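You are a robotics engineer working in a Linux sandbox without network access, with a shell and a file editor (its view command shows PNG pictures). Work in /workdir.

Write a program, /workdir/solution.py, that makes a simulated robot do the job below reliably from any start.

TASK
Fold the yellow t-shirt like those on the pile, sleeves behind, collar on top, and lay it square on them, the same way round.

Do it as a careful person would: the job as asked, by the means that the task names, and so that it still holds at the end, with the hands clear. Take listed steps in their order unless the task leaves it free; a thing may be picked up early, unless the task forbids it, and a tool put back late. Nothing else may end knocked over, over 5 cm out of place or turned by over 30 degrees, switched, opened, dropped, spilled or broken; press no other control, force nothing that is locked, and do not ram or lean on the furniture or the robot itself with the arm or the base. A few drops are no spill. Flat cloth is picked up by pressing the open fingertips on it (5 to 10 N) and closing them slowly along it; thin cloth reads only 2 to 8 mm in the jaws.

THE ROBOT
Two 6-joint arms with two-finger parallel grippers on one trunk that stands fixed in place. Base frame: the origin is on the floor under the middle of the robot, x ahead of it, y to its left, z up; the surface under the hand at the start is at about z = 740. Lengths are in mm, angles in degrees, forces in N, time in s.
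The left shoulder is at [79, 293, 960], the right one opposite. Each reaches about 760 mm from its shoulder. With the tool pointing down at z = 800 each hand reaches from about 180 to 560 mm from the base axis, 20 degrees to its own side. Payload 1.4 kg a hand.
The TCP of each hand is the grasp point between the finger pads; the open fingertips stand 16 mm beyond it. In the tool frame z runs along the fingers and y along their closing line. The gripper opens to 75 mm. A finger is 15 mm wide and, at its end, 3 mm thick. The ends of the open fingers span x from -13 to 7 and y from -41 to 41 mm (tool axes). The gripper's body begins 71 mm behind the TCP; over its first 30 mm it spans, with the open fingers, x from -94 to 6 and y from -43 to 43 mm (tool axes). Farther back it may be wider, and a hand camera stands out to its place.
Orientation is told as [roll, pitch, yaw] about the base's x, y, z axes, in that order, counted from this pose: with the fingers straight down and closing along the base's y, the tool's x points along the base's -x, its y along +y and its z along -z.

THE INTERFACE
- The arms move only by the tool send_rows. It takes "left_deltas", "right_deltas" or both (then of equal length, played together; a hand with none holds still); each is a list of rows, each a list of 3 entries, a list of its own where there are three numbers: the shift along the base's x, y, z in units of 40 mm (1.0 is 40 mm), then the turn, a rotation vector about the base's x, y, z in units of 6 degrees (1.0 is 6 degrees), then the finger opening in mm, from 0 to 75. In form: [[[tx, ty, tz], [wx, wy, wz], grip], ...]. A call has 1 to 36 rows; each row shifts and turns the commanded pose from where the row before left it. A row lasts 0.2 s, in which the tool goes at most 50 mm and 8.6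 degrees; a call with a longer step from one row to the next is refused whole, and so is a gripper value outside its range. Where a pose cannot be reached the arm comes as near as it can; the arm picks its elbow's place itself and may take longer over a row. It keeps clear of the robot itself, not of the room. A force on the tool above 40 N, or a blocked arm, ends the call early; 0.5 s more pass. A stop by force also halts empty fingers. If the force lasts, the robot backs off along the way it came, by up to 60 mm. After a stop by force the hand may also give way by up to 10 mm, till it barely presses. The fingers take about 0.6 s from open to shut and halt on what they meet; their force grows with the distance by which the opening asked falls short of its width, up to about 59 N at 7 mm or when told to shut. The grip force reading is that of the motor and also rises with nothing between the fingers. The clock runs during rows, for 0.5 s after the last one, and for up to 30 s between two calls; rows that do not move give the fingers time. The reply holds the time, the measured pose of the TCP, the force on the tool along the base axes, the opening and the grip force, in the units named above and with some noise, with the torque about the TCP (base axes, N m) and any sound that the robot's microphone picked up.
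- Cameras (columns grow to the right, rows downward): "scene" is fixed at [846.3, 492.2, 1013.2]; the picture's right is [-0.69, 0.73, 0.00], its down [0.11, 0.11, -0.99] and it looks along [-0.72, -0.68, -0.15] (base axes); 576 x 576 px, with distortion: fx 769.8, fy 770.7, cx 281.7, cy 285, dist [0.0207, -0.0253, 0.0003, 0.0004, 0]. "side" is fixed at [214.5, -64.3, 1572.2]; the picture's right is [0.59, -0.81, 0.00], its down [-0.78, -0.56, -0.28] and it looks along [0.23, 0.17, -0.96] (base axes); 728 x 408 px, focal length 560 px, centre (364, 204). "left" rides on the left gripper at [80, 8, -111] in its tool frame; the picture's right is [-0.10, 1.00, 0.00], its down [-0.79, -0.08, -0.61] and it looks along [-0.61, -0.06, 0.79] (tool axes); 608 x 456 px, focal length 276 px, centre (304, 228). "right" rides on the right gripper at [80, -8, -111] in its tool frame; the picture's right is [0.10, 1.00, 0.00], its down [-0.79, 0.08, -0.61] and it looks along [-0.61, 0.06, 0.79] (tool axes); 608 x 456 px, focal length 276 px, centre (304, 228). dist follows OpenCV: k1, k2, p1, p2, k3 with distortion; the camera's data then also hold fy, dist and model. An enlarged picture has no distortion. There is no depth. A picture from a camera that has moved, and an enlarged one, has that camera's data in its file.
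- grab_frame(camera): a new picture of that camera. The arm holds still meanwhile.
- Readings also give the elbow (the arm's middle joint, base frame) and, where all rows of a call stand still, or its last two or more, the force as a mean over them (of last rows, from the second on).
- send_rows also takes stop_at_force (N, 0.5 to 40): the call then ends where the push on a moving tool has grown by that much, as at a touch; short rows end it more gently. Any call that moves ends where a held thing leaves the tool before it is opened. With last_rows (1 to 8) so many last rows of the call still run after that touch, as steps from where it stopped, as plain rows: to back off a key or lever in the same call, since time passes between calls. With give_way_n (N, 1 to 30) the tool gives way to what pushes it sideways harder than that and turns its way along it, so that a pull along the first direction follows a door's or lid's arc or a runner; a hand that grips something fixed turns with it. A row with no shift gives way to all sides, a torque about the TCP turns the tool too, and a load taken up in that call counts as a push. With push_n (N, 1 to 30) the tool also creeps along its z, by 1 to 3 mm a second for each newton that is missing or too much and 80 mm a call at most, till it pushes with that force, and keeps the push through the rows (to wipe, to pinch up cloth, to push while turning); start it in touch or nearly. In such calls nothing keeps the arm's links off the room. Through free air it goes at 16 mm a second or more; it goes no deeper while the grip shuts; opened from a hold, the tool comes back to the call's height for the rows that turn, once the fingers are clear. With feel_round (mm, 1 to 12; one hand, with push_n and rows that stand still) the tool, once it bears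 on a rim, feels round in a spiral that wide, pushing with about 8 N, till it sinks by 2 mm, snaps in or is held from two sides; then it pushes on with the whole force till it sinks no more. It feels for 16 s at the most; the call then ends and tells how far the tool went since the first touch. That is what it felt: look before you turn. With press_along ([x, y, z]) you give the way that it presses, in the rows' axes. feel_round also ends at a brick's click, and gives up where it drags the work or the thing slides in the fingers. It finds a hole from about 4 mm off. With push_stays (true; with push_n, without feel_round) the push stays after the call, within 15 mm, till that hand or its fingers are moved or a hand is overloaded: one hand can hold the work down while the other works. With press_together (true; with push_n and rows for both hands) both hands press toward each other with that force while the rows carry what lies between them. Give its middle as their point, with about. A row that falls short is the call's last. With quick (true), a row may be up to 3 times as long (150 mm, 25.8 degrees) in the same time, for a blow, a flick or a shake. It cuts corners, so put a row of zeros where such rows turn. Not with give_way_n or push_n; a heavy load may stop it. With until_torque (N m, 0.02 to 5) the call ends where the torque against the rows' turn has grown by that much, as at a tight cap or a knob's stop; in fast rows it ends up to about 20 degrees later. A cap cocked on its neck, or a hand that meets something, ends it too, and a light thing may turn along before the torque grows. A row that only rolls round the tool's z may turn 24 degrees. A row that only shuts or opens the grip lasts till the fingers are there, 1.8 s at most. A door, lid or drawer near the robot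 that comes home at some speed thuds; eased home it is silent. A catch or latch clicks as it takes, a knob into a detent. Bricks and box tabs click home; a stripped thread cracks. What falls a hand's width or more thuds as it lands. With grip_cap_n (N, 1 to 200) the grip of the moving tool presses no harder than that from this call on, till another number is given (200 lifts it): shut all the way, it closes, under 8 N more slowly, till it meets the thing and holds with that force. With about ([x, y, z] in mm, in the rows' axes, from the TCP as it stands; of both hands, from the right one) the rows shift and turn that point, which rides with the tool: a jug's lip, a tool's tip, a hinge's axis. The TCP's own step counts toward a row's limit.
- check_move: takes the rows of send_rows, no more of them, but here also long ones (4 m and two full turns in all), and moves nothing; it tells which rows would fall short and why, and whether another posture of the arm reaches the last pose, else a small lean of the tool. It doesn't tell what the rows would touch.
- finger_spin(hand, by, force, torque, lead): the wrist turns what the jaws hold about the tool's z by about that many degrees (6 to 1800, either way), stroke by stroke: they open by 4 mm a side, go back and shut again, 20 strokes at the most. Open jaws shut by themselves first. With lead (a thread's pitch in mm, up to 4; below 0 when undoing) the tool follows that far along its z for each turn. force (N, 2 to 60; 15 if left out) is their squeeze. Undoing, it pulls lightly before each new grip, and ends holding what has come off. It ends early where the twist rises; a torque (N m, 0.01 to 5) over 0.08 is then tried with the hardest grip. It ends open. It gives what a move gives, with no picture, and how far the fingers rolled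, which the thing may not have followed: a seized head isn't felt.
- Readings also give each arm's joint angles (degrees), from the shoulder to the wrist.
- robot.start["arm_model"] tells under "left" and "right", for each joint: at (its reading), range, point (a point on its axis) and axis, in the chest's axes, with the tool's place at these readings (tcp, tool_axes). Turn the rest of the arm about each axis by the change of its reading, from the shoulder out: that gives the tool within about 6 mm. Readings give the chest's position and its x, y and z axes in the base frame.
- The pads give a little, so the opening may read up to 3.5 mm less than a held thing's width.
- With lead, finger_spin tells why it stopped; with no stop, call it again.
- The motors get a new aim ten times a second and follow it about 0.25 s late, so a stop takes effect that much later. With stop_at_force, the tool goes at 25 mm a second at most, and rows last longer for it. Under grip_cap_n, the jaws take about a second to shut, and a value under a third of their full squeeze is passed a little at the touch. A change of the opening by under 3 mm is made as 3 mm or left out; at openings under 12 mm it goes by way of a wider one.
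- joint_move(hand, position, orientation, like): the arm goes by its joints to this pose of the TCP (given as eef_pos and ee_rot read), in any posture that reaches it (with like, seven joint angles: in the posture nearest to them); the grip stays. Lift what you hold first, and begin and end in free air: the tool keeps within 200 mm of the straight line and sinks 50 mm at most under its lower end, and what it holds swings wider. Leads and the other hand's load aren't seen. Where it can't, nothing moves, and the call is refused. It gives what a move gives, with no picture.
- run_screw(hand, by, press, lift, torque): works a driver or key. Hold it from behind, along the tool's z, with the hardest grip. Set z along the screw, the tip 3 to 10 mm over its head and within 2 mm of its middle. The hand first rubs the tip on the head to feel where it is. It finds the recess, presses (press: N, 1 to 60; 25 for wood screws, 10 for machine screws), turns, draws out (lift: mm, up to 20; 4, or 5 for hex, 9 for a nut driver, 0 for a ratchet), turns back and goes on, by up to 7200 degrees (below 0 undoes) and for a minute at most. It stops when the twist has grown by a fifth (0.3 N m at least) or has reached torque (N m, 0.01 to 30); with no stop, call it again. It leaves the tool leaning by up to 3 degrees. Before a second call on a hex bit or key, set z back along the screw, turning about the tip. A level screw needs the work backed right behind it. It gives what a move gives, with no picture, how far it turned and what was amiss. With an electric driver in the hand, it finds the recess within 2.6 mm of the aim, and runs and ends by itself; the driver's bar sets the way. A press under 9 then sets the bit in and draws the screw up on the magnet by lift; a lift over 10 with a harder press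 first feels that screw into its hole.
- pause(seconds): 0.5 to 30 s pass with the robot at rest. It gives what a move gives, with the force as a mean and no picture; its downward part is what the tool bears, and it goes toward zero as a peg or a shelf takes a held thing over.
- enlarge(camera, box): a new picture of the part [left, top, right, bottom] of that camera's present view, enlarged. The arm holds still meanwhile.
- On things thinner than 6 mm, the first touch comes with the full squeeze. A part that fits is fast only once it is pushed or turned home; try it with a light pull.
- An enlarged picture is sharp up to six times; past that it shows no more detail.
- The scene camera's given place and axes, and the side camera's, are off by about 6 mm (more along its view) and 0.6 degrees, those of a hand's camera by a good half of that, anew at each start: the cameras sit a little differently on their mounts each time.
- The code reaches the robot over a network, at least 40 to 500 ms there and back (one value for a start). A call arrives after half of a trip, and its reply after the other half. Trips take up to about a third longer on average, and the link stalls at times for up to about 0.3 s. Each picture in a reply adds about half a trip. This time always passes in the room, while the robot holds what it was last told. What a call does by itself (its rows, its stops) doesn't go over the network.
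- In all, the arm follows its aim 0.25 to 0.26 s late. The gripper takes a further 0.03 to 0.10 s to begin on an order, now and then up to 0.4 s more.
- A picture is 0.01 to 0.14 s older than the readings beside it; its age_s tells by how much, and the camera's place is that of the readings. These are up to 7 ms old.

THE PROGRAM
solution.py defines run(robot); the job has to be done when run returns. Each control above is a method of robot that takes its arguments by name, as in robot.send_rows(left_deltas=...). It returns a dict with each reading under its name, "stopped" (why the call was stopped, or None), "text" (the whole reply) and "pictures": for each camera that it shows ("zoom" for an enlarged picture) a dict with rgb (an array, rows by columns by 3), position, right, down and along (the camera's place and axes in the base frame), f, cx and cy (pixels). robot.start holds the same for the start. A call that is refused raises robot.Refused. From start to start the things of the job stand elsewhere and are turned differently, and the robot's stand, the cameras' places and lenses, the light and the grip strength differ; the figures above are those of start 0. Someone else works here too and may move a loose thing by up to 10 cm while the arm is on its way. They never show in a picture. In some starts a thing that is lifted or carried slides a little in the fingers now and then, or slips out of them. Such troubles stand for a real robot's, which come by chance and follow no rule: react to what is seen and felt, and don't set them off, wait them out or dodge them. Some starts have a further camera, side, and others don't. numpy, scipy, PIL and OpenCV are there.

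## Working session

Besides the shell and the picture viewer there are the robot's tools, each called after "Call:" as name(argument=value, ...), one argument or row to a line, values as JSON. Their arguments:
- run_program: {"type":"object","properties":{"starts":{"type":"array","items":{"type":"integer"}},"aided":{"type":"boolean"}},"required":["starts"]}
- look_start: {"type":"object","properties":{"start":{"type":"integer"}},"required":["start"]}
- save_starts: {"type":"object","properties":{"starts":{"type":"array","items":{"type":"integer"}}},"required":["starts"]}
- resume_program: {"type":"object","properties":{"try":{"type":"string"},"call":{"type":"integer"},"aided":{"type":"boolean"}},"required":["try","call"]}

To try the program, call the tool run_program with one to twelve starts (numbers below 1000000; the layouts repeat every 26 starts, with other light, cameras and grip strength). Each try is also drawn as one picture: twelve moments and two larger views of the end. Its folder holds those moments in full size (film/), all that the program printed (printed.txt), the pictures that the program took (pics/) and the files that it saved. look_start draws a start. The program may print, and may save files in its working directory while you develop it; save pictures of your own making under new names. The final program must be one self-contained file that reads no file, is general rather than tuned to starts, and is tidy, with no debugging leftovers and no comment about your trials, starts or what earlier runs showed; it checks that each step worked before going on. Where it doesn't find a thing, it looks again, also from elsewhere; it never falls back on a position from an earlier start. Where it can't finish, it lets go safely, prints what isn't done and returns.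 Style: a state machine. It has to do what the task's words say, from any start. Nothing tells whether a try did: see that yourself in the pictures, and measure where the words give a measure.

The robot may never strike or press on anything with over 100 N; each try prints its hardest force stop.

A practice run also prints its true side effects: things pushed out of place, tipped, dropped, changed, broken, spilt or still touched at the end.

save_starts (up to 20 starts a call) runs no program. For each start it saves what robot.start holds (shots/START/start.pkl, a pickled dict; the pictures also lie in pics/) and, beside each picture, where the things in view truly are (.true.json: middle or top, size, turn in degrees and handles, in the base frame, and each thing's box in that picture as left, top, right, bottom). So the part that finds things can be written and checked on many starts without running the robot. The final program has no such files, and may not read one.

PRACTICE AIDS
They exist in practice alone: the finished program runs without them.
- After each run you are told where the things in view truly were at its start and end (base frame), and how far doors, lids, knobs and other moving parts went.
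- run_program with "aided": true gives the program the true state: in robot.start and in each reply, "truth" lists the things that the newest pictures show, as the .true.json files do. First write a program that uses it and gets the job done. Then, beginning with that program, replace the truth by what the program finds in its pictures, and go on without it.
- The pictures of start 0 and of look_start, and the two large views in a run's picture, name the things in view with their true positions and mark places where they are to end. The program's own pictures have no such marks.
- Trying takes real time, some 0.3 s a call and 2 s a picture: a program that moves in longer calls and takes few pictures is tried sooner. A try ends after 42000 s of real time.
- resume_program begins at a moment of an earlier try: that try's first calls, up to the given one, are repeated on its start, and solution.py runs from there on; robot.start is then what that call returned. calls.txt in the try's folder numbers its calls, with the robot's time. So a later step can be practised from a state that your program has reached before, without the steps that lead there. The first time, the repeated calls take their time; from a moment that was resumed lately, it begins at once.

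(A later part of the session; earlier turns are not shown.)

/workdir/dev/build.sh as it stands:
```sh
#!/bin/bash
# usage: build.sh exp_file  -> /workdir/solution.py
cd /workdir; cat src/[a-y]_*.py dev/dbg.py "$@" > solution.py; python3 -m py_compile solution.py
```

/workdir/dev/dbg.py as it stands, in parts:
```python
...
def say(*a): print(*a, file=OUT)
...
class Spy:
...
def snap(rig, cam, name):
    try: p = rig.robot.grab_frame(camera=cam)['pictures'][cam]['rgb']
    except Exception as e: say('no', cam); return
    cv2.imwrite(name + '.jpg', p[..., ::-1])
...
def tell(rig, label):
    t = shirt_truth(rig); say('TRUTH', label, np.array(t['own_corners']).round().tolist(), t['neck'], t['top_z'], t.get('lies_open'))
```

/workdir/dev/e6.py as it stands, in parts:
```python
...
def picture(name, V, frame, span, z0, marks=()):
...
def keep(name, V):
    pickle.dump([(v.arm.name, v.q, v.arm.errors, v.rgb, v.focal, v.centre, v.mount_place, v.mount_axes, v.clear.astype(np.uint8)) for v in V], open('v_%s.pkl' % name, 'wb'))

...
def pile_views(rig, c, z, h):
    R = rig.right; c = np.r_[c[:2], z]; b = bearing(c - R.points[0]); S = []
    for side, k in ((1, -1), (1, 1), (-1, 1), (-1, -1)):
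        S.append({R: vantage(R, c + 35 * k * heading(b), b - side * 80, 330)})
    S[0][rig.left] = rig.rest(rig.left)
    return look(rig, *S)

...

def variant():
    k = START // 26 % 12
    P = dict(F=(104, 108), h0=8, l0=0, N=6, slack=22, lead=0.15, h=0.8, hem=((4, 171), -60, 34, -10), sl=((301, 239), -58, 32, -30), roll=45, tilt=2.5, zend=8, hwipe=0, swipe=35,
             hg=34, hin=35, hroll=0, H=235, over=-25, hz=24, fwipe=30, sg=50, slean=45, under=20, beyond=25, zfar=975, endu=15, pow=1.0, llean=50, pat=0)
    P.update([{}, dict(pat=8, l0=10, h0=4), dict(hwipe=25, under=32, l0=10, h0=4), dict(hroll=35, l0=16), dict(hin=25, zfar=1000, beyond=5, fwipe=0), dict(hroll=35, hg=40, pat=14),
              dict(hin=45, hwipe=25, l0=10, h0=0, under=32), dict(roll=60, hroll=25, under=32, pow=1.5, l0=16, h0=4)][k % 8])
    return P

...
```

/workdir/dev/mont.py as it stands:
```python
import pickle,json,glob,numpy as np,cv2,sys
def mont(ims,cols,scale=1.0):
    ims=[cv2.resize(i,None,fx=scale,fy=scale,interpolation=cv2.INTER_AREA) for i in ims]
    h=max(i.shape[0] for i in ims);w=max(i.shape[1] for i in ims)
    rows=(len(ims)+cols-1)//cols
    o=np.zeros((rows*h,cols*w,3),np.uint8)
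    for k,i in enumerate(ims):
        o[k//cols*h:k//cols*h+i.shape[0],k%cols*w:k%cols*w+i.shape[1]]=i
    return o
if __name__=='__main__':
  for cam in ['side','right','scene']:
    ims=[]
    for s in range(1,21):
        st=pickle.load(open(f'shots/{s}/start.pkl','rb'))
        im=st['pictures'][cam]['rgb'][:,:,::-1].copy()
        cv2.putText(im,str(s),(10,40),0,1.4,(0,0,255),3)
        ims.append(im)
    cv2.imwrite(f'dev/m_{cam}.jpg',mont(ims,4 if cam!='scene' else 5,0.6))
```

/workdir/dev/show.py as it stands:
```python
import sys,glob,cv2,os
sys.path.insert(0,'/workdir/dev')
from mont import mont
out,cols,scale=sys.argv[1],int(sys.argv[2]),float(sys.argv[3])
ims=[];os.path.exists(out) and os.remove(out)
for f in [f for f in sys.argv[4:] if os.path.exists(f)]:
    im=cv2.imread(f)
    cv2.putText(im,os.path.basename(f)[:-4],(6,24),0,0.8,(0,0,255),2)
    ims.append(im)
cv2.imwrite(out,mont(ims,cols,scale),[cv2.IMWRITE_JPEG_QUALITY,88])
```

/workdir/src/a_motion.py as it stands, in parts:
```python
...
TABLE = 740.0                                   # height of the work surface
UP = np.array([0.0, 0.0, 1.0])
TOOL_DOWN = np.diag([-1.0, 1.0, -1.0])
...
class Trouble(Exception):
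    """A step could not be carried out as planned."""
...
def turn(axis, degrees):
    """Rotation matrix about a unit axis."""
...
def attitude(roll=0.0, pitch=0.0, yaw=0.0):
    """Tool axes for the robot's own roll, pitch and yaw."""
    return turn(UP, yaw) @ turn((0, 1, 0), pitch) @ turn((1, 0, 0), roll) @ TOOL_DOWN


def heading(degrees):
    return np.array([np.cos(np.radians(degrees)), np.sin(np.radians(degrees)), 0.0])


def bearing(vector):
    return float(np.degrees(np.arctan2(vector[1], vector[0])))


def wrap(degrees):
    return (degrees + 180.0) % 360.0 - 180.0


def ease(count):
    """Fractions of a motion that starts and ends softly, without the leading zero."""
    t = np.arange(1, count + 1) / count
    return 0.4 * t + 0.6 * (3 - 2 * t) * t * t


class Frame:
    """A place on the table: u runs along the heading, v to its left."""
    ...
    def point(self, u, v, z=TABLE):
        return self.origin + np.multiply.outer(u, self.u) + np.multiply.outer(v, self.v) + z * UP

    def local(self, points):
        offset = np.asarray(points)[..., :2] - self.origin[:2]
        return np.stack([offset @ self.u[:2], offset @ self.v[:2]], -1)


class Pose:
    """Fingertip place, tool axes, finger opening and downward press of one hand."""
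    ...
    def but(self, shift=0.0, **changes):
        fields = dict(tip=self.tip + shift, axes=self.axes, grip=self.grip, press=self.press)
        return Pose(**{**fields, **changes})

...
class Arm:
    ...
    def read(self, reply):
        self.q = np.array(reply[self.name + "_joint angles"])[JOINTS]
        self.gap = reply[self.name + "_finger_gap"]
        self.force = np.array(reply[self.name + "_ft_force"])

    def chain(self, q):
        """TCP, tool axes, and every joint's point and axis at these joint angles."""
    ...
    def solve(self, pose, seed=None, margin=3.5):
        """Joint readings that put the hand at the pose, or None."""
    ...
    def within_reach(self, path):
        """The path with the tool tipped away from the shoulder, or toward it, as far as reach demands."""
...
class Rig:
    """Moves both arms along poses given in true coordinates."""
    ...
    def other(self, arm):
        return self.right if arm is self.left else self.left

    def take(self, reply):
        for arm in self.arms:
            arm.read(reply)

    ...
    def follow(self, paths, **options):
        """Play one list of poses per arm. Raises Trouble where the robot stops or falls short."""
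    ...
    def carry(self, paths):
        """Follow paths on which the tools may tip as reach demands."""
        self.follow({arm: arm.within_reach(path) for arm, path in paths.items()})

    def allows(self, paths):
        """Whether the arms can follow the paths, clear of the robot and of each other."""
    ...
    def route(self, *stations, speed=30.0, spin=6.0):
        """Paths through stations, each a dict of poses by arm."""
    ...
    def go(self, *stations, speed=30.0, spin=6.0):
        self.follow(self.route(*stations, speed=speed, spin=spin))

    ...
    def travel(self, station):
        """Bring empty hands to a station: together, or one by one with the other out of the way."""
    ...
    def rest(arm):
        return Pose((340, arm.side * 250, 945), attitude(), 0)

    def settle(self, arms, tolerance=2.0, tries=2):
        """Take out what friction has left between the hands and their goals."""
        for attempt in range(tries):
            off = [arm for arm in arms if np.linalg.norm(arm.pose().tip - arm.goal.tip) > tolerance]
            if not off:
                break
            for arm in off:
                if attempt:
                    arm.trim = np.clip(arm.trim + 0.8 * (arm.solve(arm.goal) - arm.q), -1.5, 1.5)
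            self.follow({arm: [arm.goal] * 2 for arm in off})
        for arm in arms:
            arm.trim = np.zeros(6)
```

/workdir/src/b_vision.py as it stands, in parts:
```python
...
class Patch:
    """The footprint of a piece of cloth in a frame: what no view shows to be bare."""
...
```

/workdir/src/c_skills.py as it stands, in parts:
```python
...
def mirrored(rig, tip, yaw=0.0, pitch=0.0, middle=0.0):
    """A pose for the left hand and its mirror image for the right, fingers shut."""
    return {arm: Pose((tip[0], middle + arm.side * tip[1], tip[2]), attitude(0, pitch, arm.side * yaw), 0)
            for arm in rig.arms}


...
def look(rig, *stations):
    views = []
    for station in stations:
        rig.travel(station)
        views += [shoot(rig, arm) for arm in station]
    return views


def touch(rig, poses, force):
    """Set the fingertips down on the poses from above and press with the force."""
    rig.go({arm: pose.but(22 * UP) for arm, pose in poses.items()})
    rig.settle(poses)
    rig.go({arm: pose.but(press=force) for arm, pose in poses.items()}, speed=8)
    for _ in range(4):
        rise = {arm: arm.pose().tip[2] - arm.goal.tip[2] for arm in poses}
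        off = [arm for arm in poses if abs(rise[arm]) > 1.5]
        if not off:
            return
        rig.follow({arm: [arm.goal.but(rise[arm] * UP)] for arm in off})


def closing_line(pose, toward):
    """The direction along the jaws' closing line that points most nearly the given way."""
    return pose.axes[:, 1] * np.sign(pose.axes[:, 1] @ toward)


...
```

```bash
cd /workdir/runs; for s in 625 654 681 738 764 793 821; do echo == $s; grep -E 'PINCH|RELIEF [ceg]|RELIEF i|after first|^strip|^package|half roll|lean [0-9]' 015_start$s/out.txt | sed -E 's/([0-9]\.[0-9])[0-9]+/\1/g; s/PINCH //; s/RELIEF //; s/\.0\b//g' | cut -c1-70 | tr '\n' ';'; echo; done; for s in 681 764 821 793; do grep '  #' 015_start$s/out.txt | tail -2 | cut -c1-200; done; python3 ../dev/show.py /workdir/dev/v.jpg 5 0.9 015_start{625,654}/e_two.jpg 015_start654/e_pat.jpg 015_start{681,738,764}/e_two.jpg 015_start764/e_pat.jpg 015_start{793,821}/e_two.jpg
```

```text
== 625
b hem 0 1.9;b sleeve 0 2.8;c_one [8 14 22 48];after first 0.5 [-4 -18.2] 1.8;d hem 0 2.9;d sleeve 0 3.2;e_two [10 18 44 68];strip [276 22.3 0] -2.2 430 196;half roll 0;half 3.5 3.3;g_half [20 26 34 40];package [310.2 33.9 0] -6.7 216 198;scoop lean 35;scoop 6.8;need lean 10 15;lay lean 15;
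== 654
b hem 0 1.8;b sleeve 0 2.9;c_one [6 14 22 26];after first 0.4 [-5.1 -14.6] 2.5;d hem 0 3;d sleeve 0 3;e_two [18 26 40 66];e_pat [12 18 42 68];strip [270.8 5.6 0] 3.1 418 183;half roll 0;half 3 3.7;g_half [26 34 38 54];package [302.9 13.9 0] 0.3 214 170;scoop lean 35;scoop 7.7;need lean 20 30;lay lean 45;i_laid [30 38 42 44];
== 681
b hem 0 1.8;b sleeve 0 2.5;c_one [6 16 26 32];after first 0.5 [-9 -8.6] 1.6;d hem 0 3;d sleeve 0 3.5;e_two [20 26 36 46];strip [271.1 -19.8 0] 17.2 422 186;half roll 0;half 3.5 3.5;g_half [28 36 44 54];package [308.1 5.1 0] 15.3 210 180;scoop lean 30;    shut(rig, {R: -p.u}); say('scoop', R.gap);
== 738
b hem 0 1.9;b sleeve 0 3;c_one [14 20 26 30];after first 0.5 [-6.9 -11.4] 1.3;d hem 0 2.7;d sleeve 0 3.5;e_two [22 30 40 58];strip [268.2 -9.8 0] 8.5 416 190;half roll 0;half 2.7 3.5;g_half [28 32 38 44];package [315.7 -20.4 0] 11.7 212 182;scoop lean 35;scoop 4.9;need lean 15 20;lay lean 45;i_laid [12 28 46 48];
== 764
b hem 0 1.9;b sleeve 0 3.2;c_one [8 16 24 30];after first 0.5 [-1.4 -7.8] 1;d hem 0 2.7;d sleeve 0 2.7;e_two [16 22 32 52];
== 793
b hem 0 2.2;b sleeve 0 4.8;c_one [6 16 24 61.9];after first 0.5 [-11.4 4.4] -0.2;d hem 0 2.6;d sleeve 0 3.2;e_two [18 24 35.8 66];strip [254.3 19.3 0] 2.8 428 176;half roll 0;
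== 821
b hem 0 1.9;b sleeve 0 3;c_one [22 30 46 68];after first 0.5 [-1.4 -28] 4;d hem 0 3;d sleeve 0 3.4;e_two [26 40 64 68];strip [276.5 -18.4 0] 8.1 410 164;half roll 20;
  #144 send_ t=147.0 r [310.2 -4.2 763.0] [-20.5 2.1 104.8] g50.8 F[-15.0 -4.3 19.7]  
  #146 send_ t=148.2 r [315.1 0.9 761.0] [-21.2 1.1 105.0] g31.8 F[-1.0 0.1 4.2] stopped in row 3 (right hand): the force on the tool passed its limit at 41 N (the readings are from after the stop); t
  #110 send_ t=144.5 r [359.0 -94.6 809.0] [0.2 0.5 36.0] g0.0 F[1.2 0.1 -1.7]  
  #111 send_ t=146.9 r [405.8 -97.4 758.9] [0.4 3.5 31.8] g0.0 F[0.2 0.3 3.5] stopped in row 9 (right hand): the force on the tool passed its limit at 48 N (the readings are from after the stop); the 
  #119 send_ t=130.5 l [273.0 33.3 785.5] [25.4 -26.8 -91.3] g33.8 F[-1.2 0.9 -2.9] r [294.4 -66.9 794.1] [-26.9 -25.6 107.0] g33.8 F[1.8 1.2 -1.6]  
  #120 send_ t=131.9 l [270.6 35.5 770.0] [24.5 -25.9 -90.7] g33.8 F[-2.1 1.8 6.6] r [284.2 -75.3 769.3] [-24.0 -24.3 105.8] g33.8 F[-3.0 -2.5 6.2] stopped in row 3 (right hand): the force on the tool
  #118 send_ t=140.8 l [258.3 60.8 783.5] [1.3 -29.7 -88.4] g34.0 F[-4.7 5.1 1.5] r [278.7 -40.0 778.0] [-4.9 -25.6 90.6] g34.0 F[3.0 -2.7 -1.0]  
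  #119 send_ t=141.7 l [258.7 60.2 785.0] [1.6 -29.7 -88.6] g34.2 F[-3.3 4.5 -1.1] r [279.2 -39.6 778.5] [-5.1 -25.7 90.7] g33.8 F[2.9 -3.3 -2.7]  ['row 1 (row 1: the arm would meet the other arm; sho
```

View /workdir/dev/v.jpg

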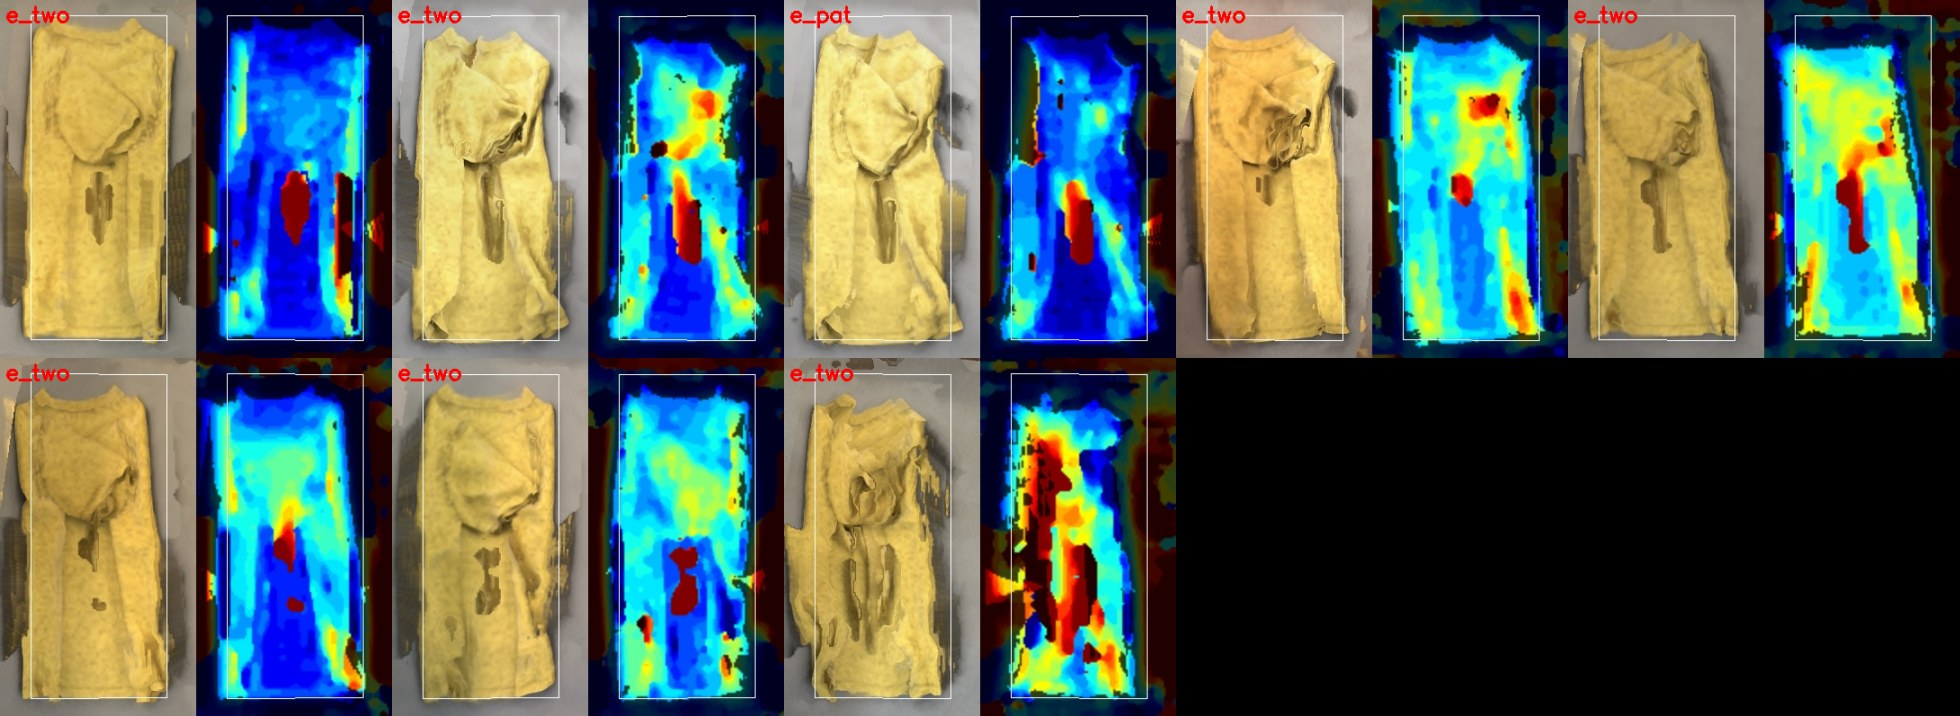

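```bash
cd /workdir/runs; python3 ../dev/show.py /workdir/dev/v.jpg 4 0.9 015_start{625,654,681,738}/g_half.jpg 015_start{654,738}/i_laid.jpg; python3 ../dev/show.py /workdir/dev/v2.jpg 4 0.8 015_start625/{f2,f3,h1,h2s}.jpg 015_start654/h3.jpg 015_start654/h4.jpg $(ls 015_start654/pics/*right.png | tail -1) $(ls 015_start738/pics/*right.png | tail -1); python3 - <<'E'
import cv2,numpy as np
a,b=cv2.imread('/workdir/dev/v.jpg'),cv2.imread('/workdir/dev/v2.jpg');w=max(a.shape[1],b.shape[1])
p=lambda i:cv2.copyMakeBorder(i,0,0,0,w-i.shape[1],0)
cv2.imwrite('/workdir/dev/v.jpg',np.vstack([p(a),p(b)]))
E
for s in 625 654 738 793 821; do grep -E 'TRUTH (c_one|e_two|e_pat|g_half|laid)' 015_start$s/out.txt | awk '{printf "%s %s; ", $2, $(NF-1)}'; echo; done
```

```text
c_one 774.0; e_two 774.0; g_half 787.0; 
c_one 777.0; e_two 786.0; e_pat 778.0; g_half 786.0; laid 851.0; 
c_one 773.0; e_two 776.0; g_half 783.0; laid 854.0; 
c_one 773.0; e_two 768.0; 
c_one 775.0; e_two 784.0; 
```

View /workdir/dev/v.jpg

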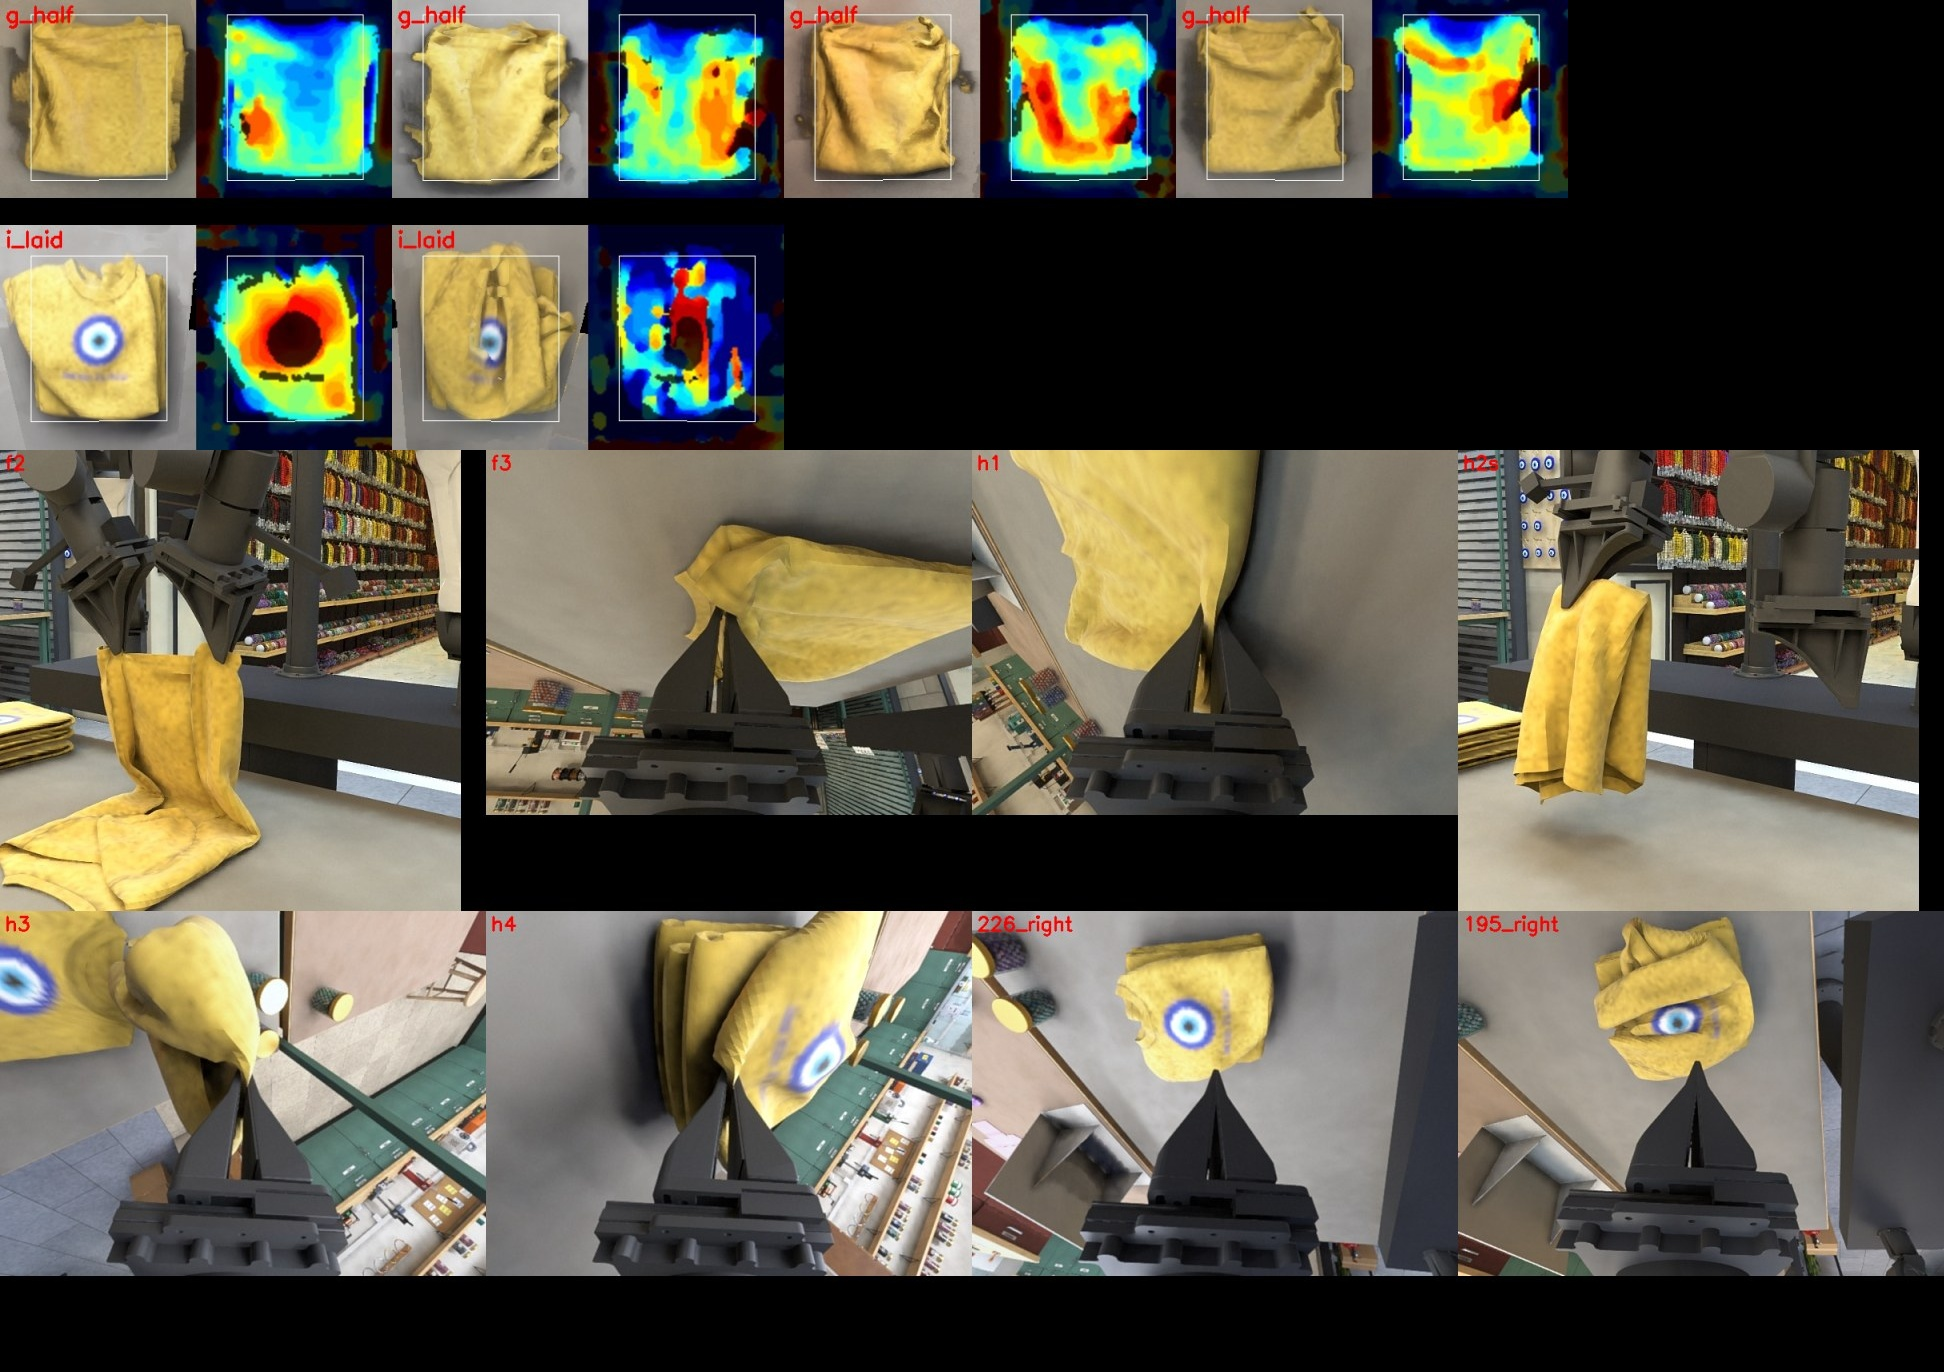

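```bash
cd /workdir/runs; grep -n -B4 -A6 'RELIEF g_half' 015_start625/out.txt | cut -c1-170; sed -n '132,146p' 015_start625/calls.txt | cut -c1-120; head -3 015_start625/calls.txt | cut -c1-200; grep -E 'survey' 015_start*/out.txt | sed -E 's/([0-9]\.[0-9]{2})[0-9]+/\1/g' | cut -c1-260
```

```text
100-GAPS 3.5 3.3
101-  #124 send_ t=148.9 l [542.2 115.3 834.9] [-1.6 -25.2 -89.2] g24.4 F[-0.9 0.4 -0.8] r [540.6 -54.5 834.9] [-3.0 -27.7 92.3] g24.3 F[-0.7 -0.4 -1.7]  
102-  #126 send_ t=151.0 l [371.3 150.8 958.3] [-1.8 -16.5 -87.2] g0.0 F[2.0 -1.0 1.0] r [377.8 -81.2 954.7] [-1.4 -19.6 94.1] g0.0 F[2.6 1.3 0.5]  
103-  #130 send_ t=152.9 l [444.6 154.2 957.3] [-0.4 -16.2 -86.7] g0.0 F[-4.0 0.4 -2.6] r [455.1 -82.3 956.8] [-3.2 -19.2 93.4] g0.0 F[-3.0 -2.1 -1.8]  
104:RELIEF g_half [20.0 26.0 34.0 40.0]
105-TRUTH g_half [[520.0, -59.0, 742.0], [534.0, 77.0, 750.0], [412.0, -30.0, 751.0], [442.0, 60.0, 745.0]] [522.0, 25.0, 742.0] 787.0 0.3
106-package [310.2 33.9 0.0] -6.7804728260678155 216.0 198.0
107-scoop lean 35
108-  #138 send_ t=158.3 l [327.5 250.9 971.0] [1.1 1.5 1.5] g0.0 F[3.8 -1.2 0.8]  
109-  #140 send_ t=162.2 r [338.9 -244.6 963.9] [0.9 -1.9 4.4] g0.0 F[3.3 1.1 0.7]  
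110-  #142 send_ t=166.1 r [306.5 40.7 825.2] [-33.9 -0.4 86.2] g49.7 F[-1.0 -3.3 0.7]  
132 153.4 s grab_frame
133 153.8 s check_move
134 154.0 s check_move
135 154.2 s check_move
136 154.4 s check_move
137 154.6 s check_move
138 158.3 s send_rows
139 158.5 s check_move
140 162.2 s send_rows
141 162.4 s check_move
142 166.1 s send_rows
143 166.3 s check_move
144 169.1 s send_rows
145 169.9 s send_rows
146 171.0 s send_rows
1 0.1 s check_move
2 1.4 s send_rows
3 1.6 s grab_frame
015_start625/out.txt:survey 0.91 1.0 [1.0 -0.8 0.0] -0.67 [0.2 1.1 1.6 -3.6 -1.4 -2.3 0.0 -0.6 0.1 -3.9 -0.9 -3.7 -0.8 2.9 3.4] [-0.3 1.3 0.1 0.1 0.4 3.1 -0.5 -0.3 -0.1 -3.6 3.0 -3.3 0.8 -2.9 2.1]
015_start654/out.txt:survey 0.86 1.0 [-5.8 0.1 0.0] 0.86 [-1.0 1.4 0.3 2.1 -0.5 3.6 0.3 0.2 -0.2 -7.5 2.7 -5.1 3.3 3.6 -1.7] [1.1 1.4 -0.3 -0.8 0.6 -0.6 -0.2 0.1 0.0 -1.5 -1.1 -3.5 -3.3 -3.6 -0.1]
015_start681/out.txt:survey 0.89 1.0 [1.4 -1.4 0.0] -0.09 [-0.3 0.5 1.1 -1.8 -0.9 1.9 0.1 -0.4 -0.1 -2.2 0.8 -5.6 1.2 2.1 3.2] [0.5 1.2 -0.6 -0.4 1.0 -2.9 -0.3 -0.1 0.0 -3.7 -2.5 -4.0 -1.2 -2.0 1.7]
015_start711/out.txt:survey 0.78 1.0 [4.1 4.2 0.0] 1.71 [-1.4 1.1 -0.4 2.1 -0.7 0.6 0.1 0.4 0.0 -0.3 -1.3 -1.4 5.4 6.2 -2.1] [2.1 1.3 -0.4 -4.1 0.4 4.4 0.0 -0.0 0.0 -1.0 0.9 -3.3 -5.4 -6.2 6.8]
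015_start738/out.txt:survey 0.91 1.0 [7.8 -0.1 0.0] 0.19 [0.5 1.3 0.6 -3.3 1.5 -1.0 -0.0 -0.3 0.0 -1.7 -0.7 -3.2 -0.4 1.6 6.0] [0.2 1.0 -0.3 -1.7 0.1 1.5 0.0 -0.5 -0.1 -4.8 3.7 -2.5 0.4 -1.6 3.4]
015_start764/out.txt:survey 0.92 1.0 [9.1 2.0 0.0] 0.12 [0.5 0.8 -0.6 -1.8 1.9 -0.9 0.3 -0.2 0.0 -0.6 -0.3 -2.4 -0.4 0.7 1.7] [0.3 0.6 -0.7 -1.4 0.2 1.5 0.1 0.2 -0.1 2.8 2.4 -2.5 0.4 -0.7 -1.5]
015_start793/out.txt:survey 0.85 1.0 [-10.4 6.3 0.0] 0.74 [0.3 1.3 -0.1 2.7 2.2 -0.1 0.1 -0.1 0.0 -1.0 -0.8 -5.2 0.8 7.1 -3.0] [0.8 2.0 -1.8 2.1 -2.2 -1.9 -0.2 0.2 -0.1 -0.1 -0.6 -5.2 -0.8 -7.1 1.5]
015_start821/out.txt:survey 0.86 1.0 [-7.0 3.0 0.0] -0.19 [-0.0 2.2 -1.6 2.1 -0.6 -1.8 0.1 0.5 -0.2 -1.9 5.8 -3.2 -0.4 7.7 2.2] [-0.3 2.1 -0.9 1.9 -1.8 -2.6 0.0 -0.2 -0.0 -1.5 0.5 -6.4 0.4 -7.6 -1.9]
```

```bash
cd /workdir; python3 - <<'E'
s=open('src/a_motion.py').read()
s=s.replace('''    def settle(self, arms''','''    def resume(self, arm):
        """Bring an arm whose commanded pose is no longer known to rest, by its joints."""
        pose = self.rest(arm)
        q = arm.solve(pose, arm.zero)
        tcp, tool, _, _ = arm.chain(q)
        angles = Rotation.from_matrix(tool @ TOOL_DOWN.T).as_euler("xyz", degrees=True)
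        self.take(self.robot.joint_move(hand=arm.name, position=tcp.tolist(), orientation=angles.tolist(),
                                        like=np.insert(q, 2, 0).tolist()))
        arm.aim, arm.goal, arm.in_step = q, pose, True

    def settle(self, arms''')
open('src/a_motion.py','w').write(s)
s=open('src/c_skills.py').read()
s=s.replace('''    rig.go({arm: pose.but(press=force) for arm, pose in poses.items()}, speed=8)
''','''    rig.follow({arm: [pose.but(height * UP) for height in (18, 13, 9, 5, 2)]
                + [pose.but(press=share * force) for share in (0.2, 0.5, 0.8, 1)] for arm, pose in poses.items()})
''')
open('src/c_skills.py','w').write(s)
s=open('dev/e6.py').read()
open('dev/x_parts.py','w').write(s[:s.index('def variant():')])
E
cat > dev/x_resume.py <<'E'

def resumed(robot, run, views):
    spy = Spy(robot); n = int(run.split('start')[1])
    if 'arm_model' not in robot.start:
        st = pickle.load(open('/workdir/shots/%d/start.pkl' % (n % 26), 'rb')); spy.start = {**st, **robot.start}; say('model from shots')
    rig = Rig(spy)
    for name, q, err, *_ in pickle.load(open('/workdir/runs/%s/v_%s.pkl' % (run, views), 'rb')): getattr(rig, name).errors = err
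    if type(robot).__name__ != 'Dry':
        for a in rig.arms: rig.resume(a)
    return rig

def see(rig, name, c, angle=0):
    V = look(rig, *[mirrored(rig, (x, 125, 935), -90, -18, np.clip(c[1], -60, 60)) for x in (c[0] - 35, c[0] + 35)])
    f = Frame(c[0], c[1], 0); picture(name, V, f, ((-150, 150), (-150, 150)), 740); tell(rig, name); keep(name, V)
    cv2.imwrite(name + '_raw.jpg', np.concatenate([V[0].rgb[:230, 130:480][::-1, ::-1, ::-1], V[1].rgb[:230, 130:480][::-1, ::-1, ::-1]], 0))
    if type(rig.robot.r).__name__ == 'Dry': return np.r_[c[:2], 740], 0, 216, 198
    pa = Patch(V, f, (0, 0), 752, ((-200, 200), (-200, 200))); iu, iv = np.nonzero(pa.mask)
    (cu, cv_), (a, b), ang = cv2.minAreaRect(np.c_[pa.us[iu], pa.vs[iv]].astype(np.float32))
    while wrap(ang - angle) > 45: ang -= 90; a, b = b, a
    while wrap(ang - angle) < -45: ang += 90; a, b = b, a
    c = f.point(cu, cv_); say('SEE', name, c, round(ang, 1), round(a), round(b), 'fill', round(pa.mask.sum() * 4 / a / b, 2))
    return c, ang, a, b

def twirl(rig, arm, c, to, angle, force, z=748, grip=75):
    b = bearing((c + to) / 2 - arm.points[0]); n = int(max(abs(angle) / 6, np.linalg.norm(to - c) / 12)) + 2
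    path = [Pose(np.r_[(c + t * (to - c))[:2], z], attitude(0, 0, b + (t - .5) * angle), grip, force) for t in np.r_[0, ease(n)]]
    path = arm.within_reach(path)
    rig.travel({arm: arm.within_reach([path[0].but(70 * UP, press=0)])[0], rig.other(arm): rig.rest(rig.other(arm))})
    rig.go({arm: path[0].but(45 * UP, press=0)})
    touch(rig, {arm: path[0].but(press=0)}, force); dz = arm.goal.tip[2] - z; say('touch z', arm.goal.tip[2])
    rig.follow({arm: [p.but(dz * UP) for p in path[1:]]})
    rig.carry({arm: [arm.goal.but(k * UP, press=0) for k in (0, 8, 25, 50)]})

def scoop_pose(rig, arm, edge, inward, g, lean, pitch=0):
    d = heading(inward); b = bearing(edge - arm.points[0]); yaw = b + wrap(2 * (inward - 90 - b)) / 2
    for lean in range(lean, -1, -5):
      for pitch in range(pitch, 45, 10):
        axes = turn(np.cross(UP, d), -lean) @ attitude(0, -pitch, yaw); c = turn(np.cross(UP, d), -lean) @ d
        pose = Pose(edge - 12 * d + 2 * UP + c * g / 2, axes, g)
        if all(arm.solve(p, arm.zero) is not None for p in (pose.but(50 * UP), pose.but(35 * d))) and rig.allows({arm: [pose.but(60 * UP), pose.but(-5 * UP, press=4), pose.but(35 * d - 5 * UP, press=4)]}):
            say('scoop', arm.name, lean, pitch); return pose, lean, pitch, yaw
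      pitch = 0
    raise Trouble('no scoop')

def scoop(rig, poses, d, under):
    touch(rig, poses, 2); say('touch dz', [a.goal.tip[2] - p.tip[2] for a, p in poses.items()])
    rig.go({a: a.goal.but(d * (12 + under), press=1) for a in poses}, speed=6)
    rig.follow({a: [a.goal.but(grip=(1 - t) * a.goal.grip, press=0) for t in np.arange(1, 7) / 6] for a in poses}); say('PINCH scoop', [a.gap for a in poses])

def unhand(rig, arms, d, wipe=0):
    """d: horizontal direction away from the cloth"""
    paths = {}
    for a in arms:
        c = closing_line(a.goal, -d + UP)
        p = [a.goal.but(c * k / 2 * (0, 0, 1), grip=k) for k in (14, 22, 30)]
        p += [p[-1].but((d + .15 * UP) * k) for k in (8, 18, 30, 45)]
        paths[a] = p + [p[-1].but(k * UP) for k in (15, 40)]
    rig.carry(paths)

def drag_up(rig, c, ang, W, q, P):
    R = rig.right; p = Frame(c[0], c[1], ang); edge = p.point(0, -W / 2)
    rig.travel({rig.left: rig.rest(rig.left), R: rig.rest(R)})
    pose, lean, pitch, yaw = scoop_pose(rig, R, edge, ang + 90, 55, P['lean'])
    rig.travel({R: pose.but(70 * UP)}); scoop(rig, {R: pose}, p.v, P['under']); snap(rig, 'right', 'k0')
    def at(tip, h, lean): return Pose(tip, turn(heading(h), lean) @ attitude(0, -pitch, h), 0)
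    depth = -p.local(R.goal.tip)[1]; say('grip at', depth)
    start = R.goal.tip.copy(); high = P['high']
    over = q.point(108, 94, high); lift = start + 0.45 * (over - start); lift[2] = high - 15
    rig.carry(rig.route({R: at(lift, (ang + q.angle) / 2, lean)}, {R: at(over, q.angle, lean)}, speed=18)); snap(rig, 'scene', 'k1'); snap(rig, 'right', 'k1r')
    rig.carry(rig.route({R: at(q.point(108, 10, high - P['drop']), q.angle, lean)}, speed=14)); snap(rig, 'scene', 'k2'); snap(rig, 'right', 'k2r')
    rig.carry(rig.route({R: at(q.point(108, -depth, 818), q.angle, lean)}, speed=14)); snap(rig, 'right', 'k3r')
    unhand(rig, [R], -q.v)

def see_pile(rig, name, q):
    V = pile_views(rig, q.point(114, 0), 825, q.angle); keep(name, V)
    picture(name, V, q, ((-35, 265), (-150, 150)), 802, [q.point(np.array([0, 0, 229, 229]), np.array([-94, 94, 94, -94]))]); tell(rig, name)
    cv2.imwrite(name + '_raw.jpg', np.concatenate([V[0].rgb[:230, 130:480][::-1, ::-1, ::-1], V[2].rgb[:230, 130:480][::-1, ::-1, ::-1]], 0))

def pitch_flip(rig, c, ang, L, W, P):
    f = Frame(*(c - L / 2 * heading(ang))[:2], ang); v = 62; g = 45
    def axes(a, roll): return turn(f.v, -roll) @ attitude(0, -27, f.angle - a.side * 90)
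    for roll in range(35, -1, -5):
        cl = turn(f.v, -roll) @ f.u
        poses = {a: Pose(f.point(-12, a.side * v, TABLE + 5) + cl * g / 2, axes(a, roll), g) for a in rig.arms}
        if rig.allows({a: [p.but(50 * UP), p.but(-4 * UP, press=4), p.but(30 * f.u - 4 * UP, press=4)] for a, p in poses.items()}): break
    say('flip roll', roll)
    rig.travel({a: p.but(55 * UP) for a, p in poses.items()}); scoop(rig, poses, f.u, 15)
    def station(u, z, roll): return {a: Pose(f.point(u, a.side * v, z), axes(a, roll), 0) for a in rig.arms}
    rig.carry(rig.route(station(25, 830, roll / 2), station(0, 975, 0), speed=22)); snap(rig, 'scene', 'p1')
    rig.carry(rig.route(station(70, 935, -10), station(205, 760, -25), speed=20)); snap(rig, 'right', 'p2')
    unhand(rig, rig.arms, f.u)

def roll_flip(rig, c, ang, W, P):
    A = rig.left; p = Frame(c[0], c[1], ang); edge = p.point(0, W / 2)
    rig.travel({rig.left: rig.rest(rig.left), rig.right: rig.rest(rig.right)})
    pose, lean, pitch, yaw = scoop_pose(rig, A, edge, ang - 90, 55, P['lean'])
    rig.travel({A: pose.but(70 * UP)}); scoop(rig, {A: pose}, -p.v, P['under'])
    def at(v, z, lean): return {A: Pose(p.point(0, v, z), turn(p.u, -lean) @ attitude(0, -pitch, yaw), 0)}
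    H = 743 + P['H']; v0 = p.local(A.goal.tip)[1]
    rig.carry(rig.route(at(v0 + 15, 743 + P['H'] * .6, lean / 2), at(v0 + 30, H, 0), speed=18)); snap(rig, 'scene', 'r1')
    rig.carry(rig.route(at(v0 - 70, H - 15, -15), speed=18)); snap(rig, 'scene', 'r2')
    rig.carry(rig.route(at(v0 - 170, 758, -30), speed=18)); snap(rig, 'scene', 'r3')
    unhand(rig, [A], -p.v)
    return p.point(0, v0 - 170 + v0)

Q625 = Frame(*(np.array([297, -368, 0]) - 114.5 * heading(-9))[:2], -9)
def guarded(f):
    def run(robot):
        try: f(robot)
        except Exception as e:
            import traceback; say(traceback.format_exc()); print('TROUBLE', str(e)[:150])
    return run
E
cat > dev/e7.py <<'E'

@guarded
def run(robot):
    rig = resumed(robot, '015_start625', 'g_half'); c = np.array([417., 21, 740])
    c, a, L, W = see(rig, 's0', c)
    pitch_flip(rig, c, a, L, W, {})
    c, a, L, W = see(rig, 's1', c, a)
    twirl(rig, rig.left, c, np.array([390., 0, 740]), -180 - a - 9, 4)
    c, a, L, W = see(rig, 's2', np.array([390., 0, 740]))
    drag_up(rig, c, a, W, Q625, dict(lean=45, under=20, high=865, drop=15))
    see_pile(rig, 's3', Q625)
E
cat > dev/e8.py <<'E'

@guarded
def run(robot):
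    rig = resumed(robot, '015_start625', 'g_half'); c, a, L, W = np.array([417., 21, 740]), -6.8, 216, 198
    c = roll_flip(rig, c, a, W, dict(lean=45, under=20, H=175))
    c, a, L, W = see(rig, 's1', c, a)
    drag_up(rig, c, a, W, Q625, dict(lean=45, under=20, high=845, drop=5))
    see_pile(rig, 's2', Q625)
    twirl(rig, rig.right, Q625.point(110, 0), Q625.point(110, 20), 10, 4, 812)
    see_pile(rig, 's3', Q625)
E
for e in e8 e7; do dev/build.sh dev/x_parts.py dev/x_resume.py dev/$e.py; python3 dev/dry.py 625; grep -v '  #' /tmp/dry/000_start625/out.txt | grep -vE 'TRUTH|RELIEF' | cut -c1-150; done
```

```text
dry 625 sim 90 s, real 2 s
scoop left 45 0
touch dz [np.float64(-26.554110973772254)]
PINCH scoop [3.5]
no scene
no scene
no scene
scoop right 45 0
touch dz [np.float64(-24.143294107278848)]
PINCH scoop [3.5]
grip at 59.554563517369935
no scene
no scene
touch z 788.6456974529387
dry 625 sim 90 s, real 3 s
flip roll 35
touch dz [np.float64(-13.538260460621132), np.float64(-21.83983715511806)]
PINCH scoop [3.5, 3.5]
no scene
touch z 732.8215499339663
scoop right 45 0
touch dz [np.float64(-23.977617425277117)]
PINCH scoop [3.5]
grip at 59.55456351736994
no scene
no scene
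```

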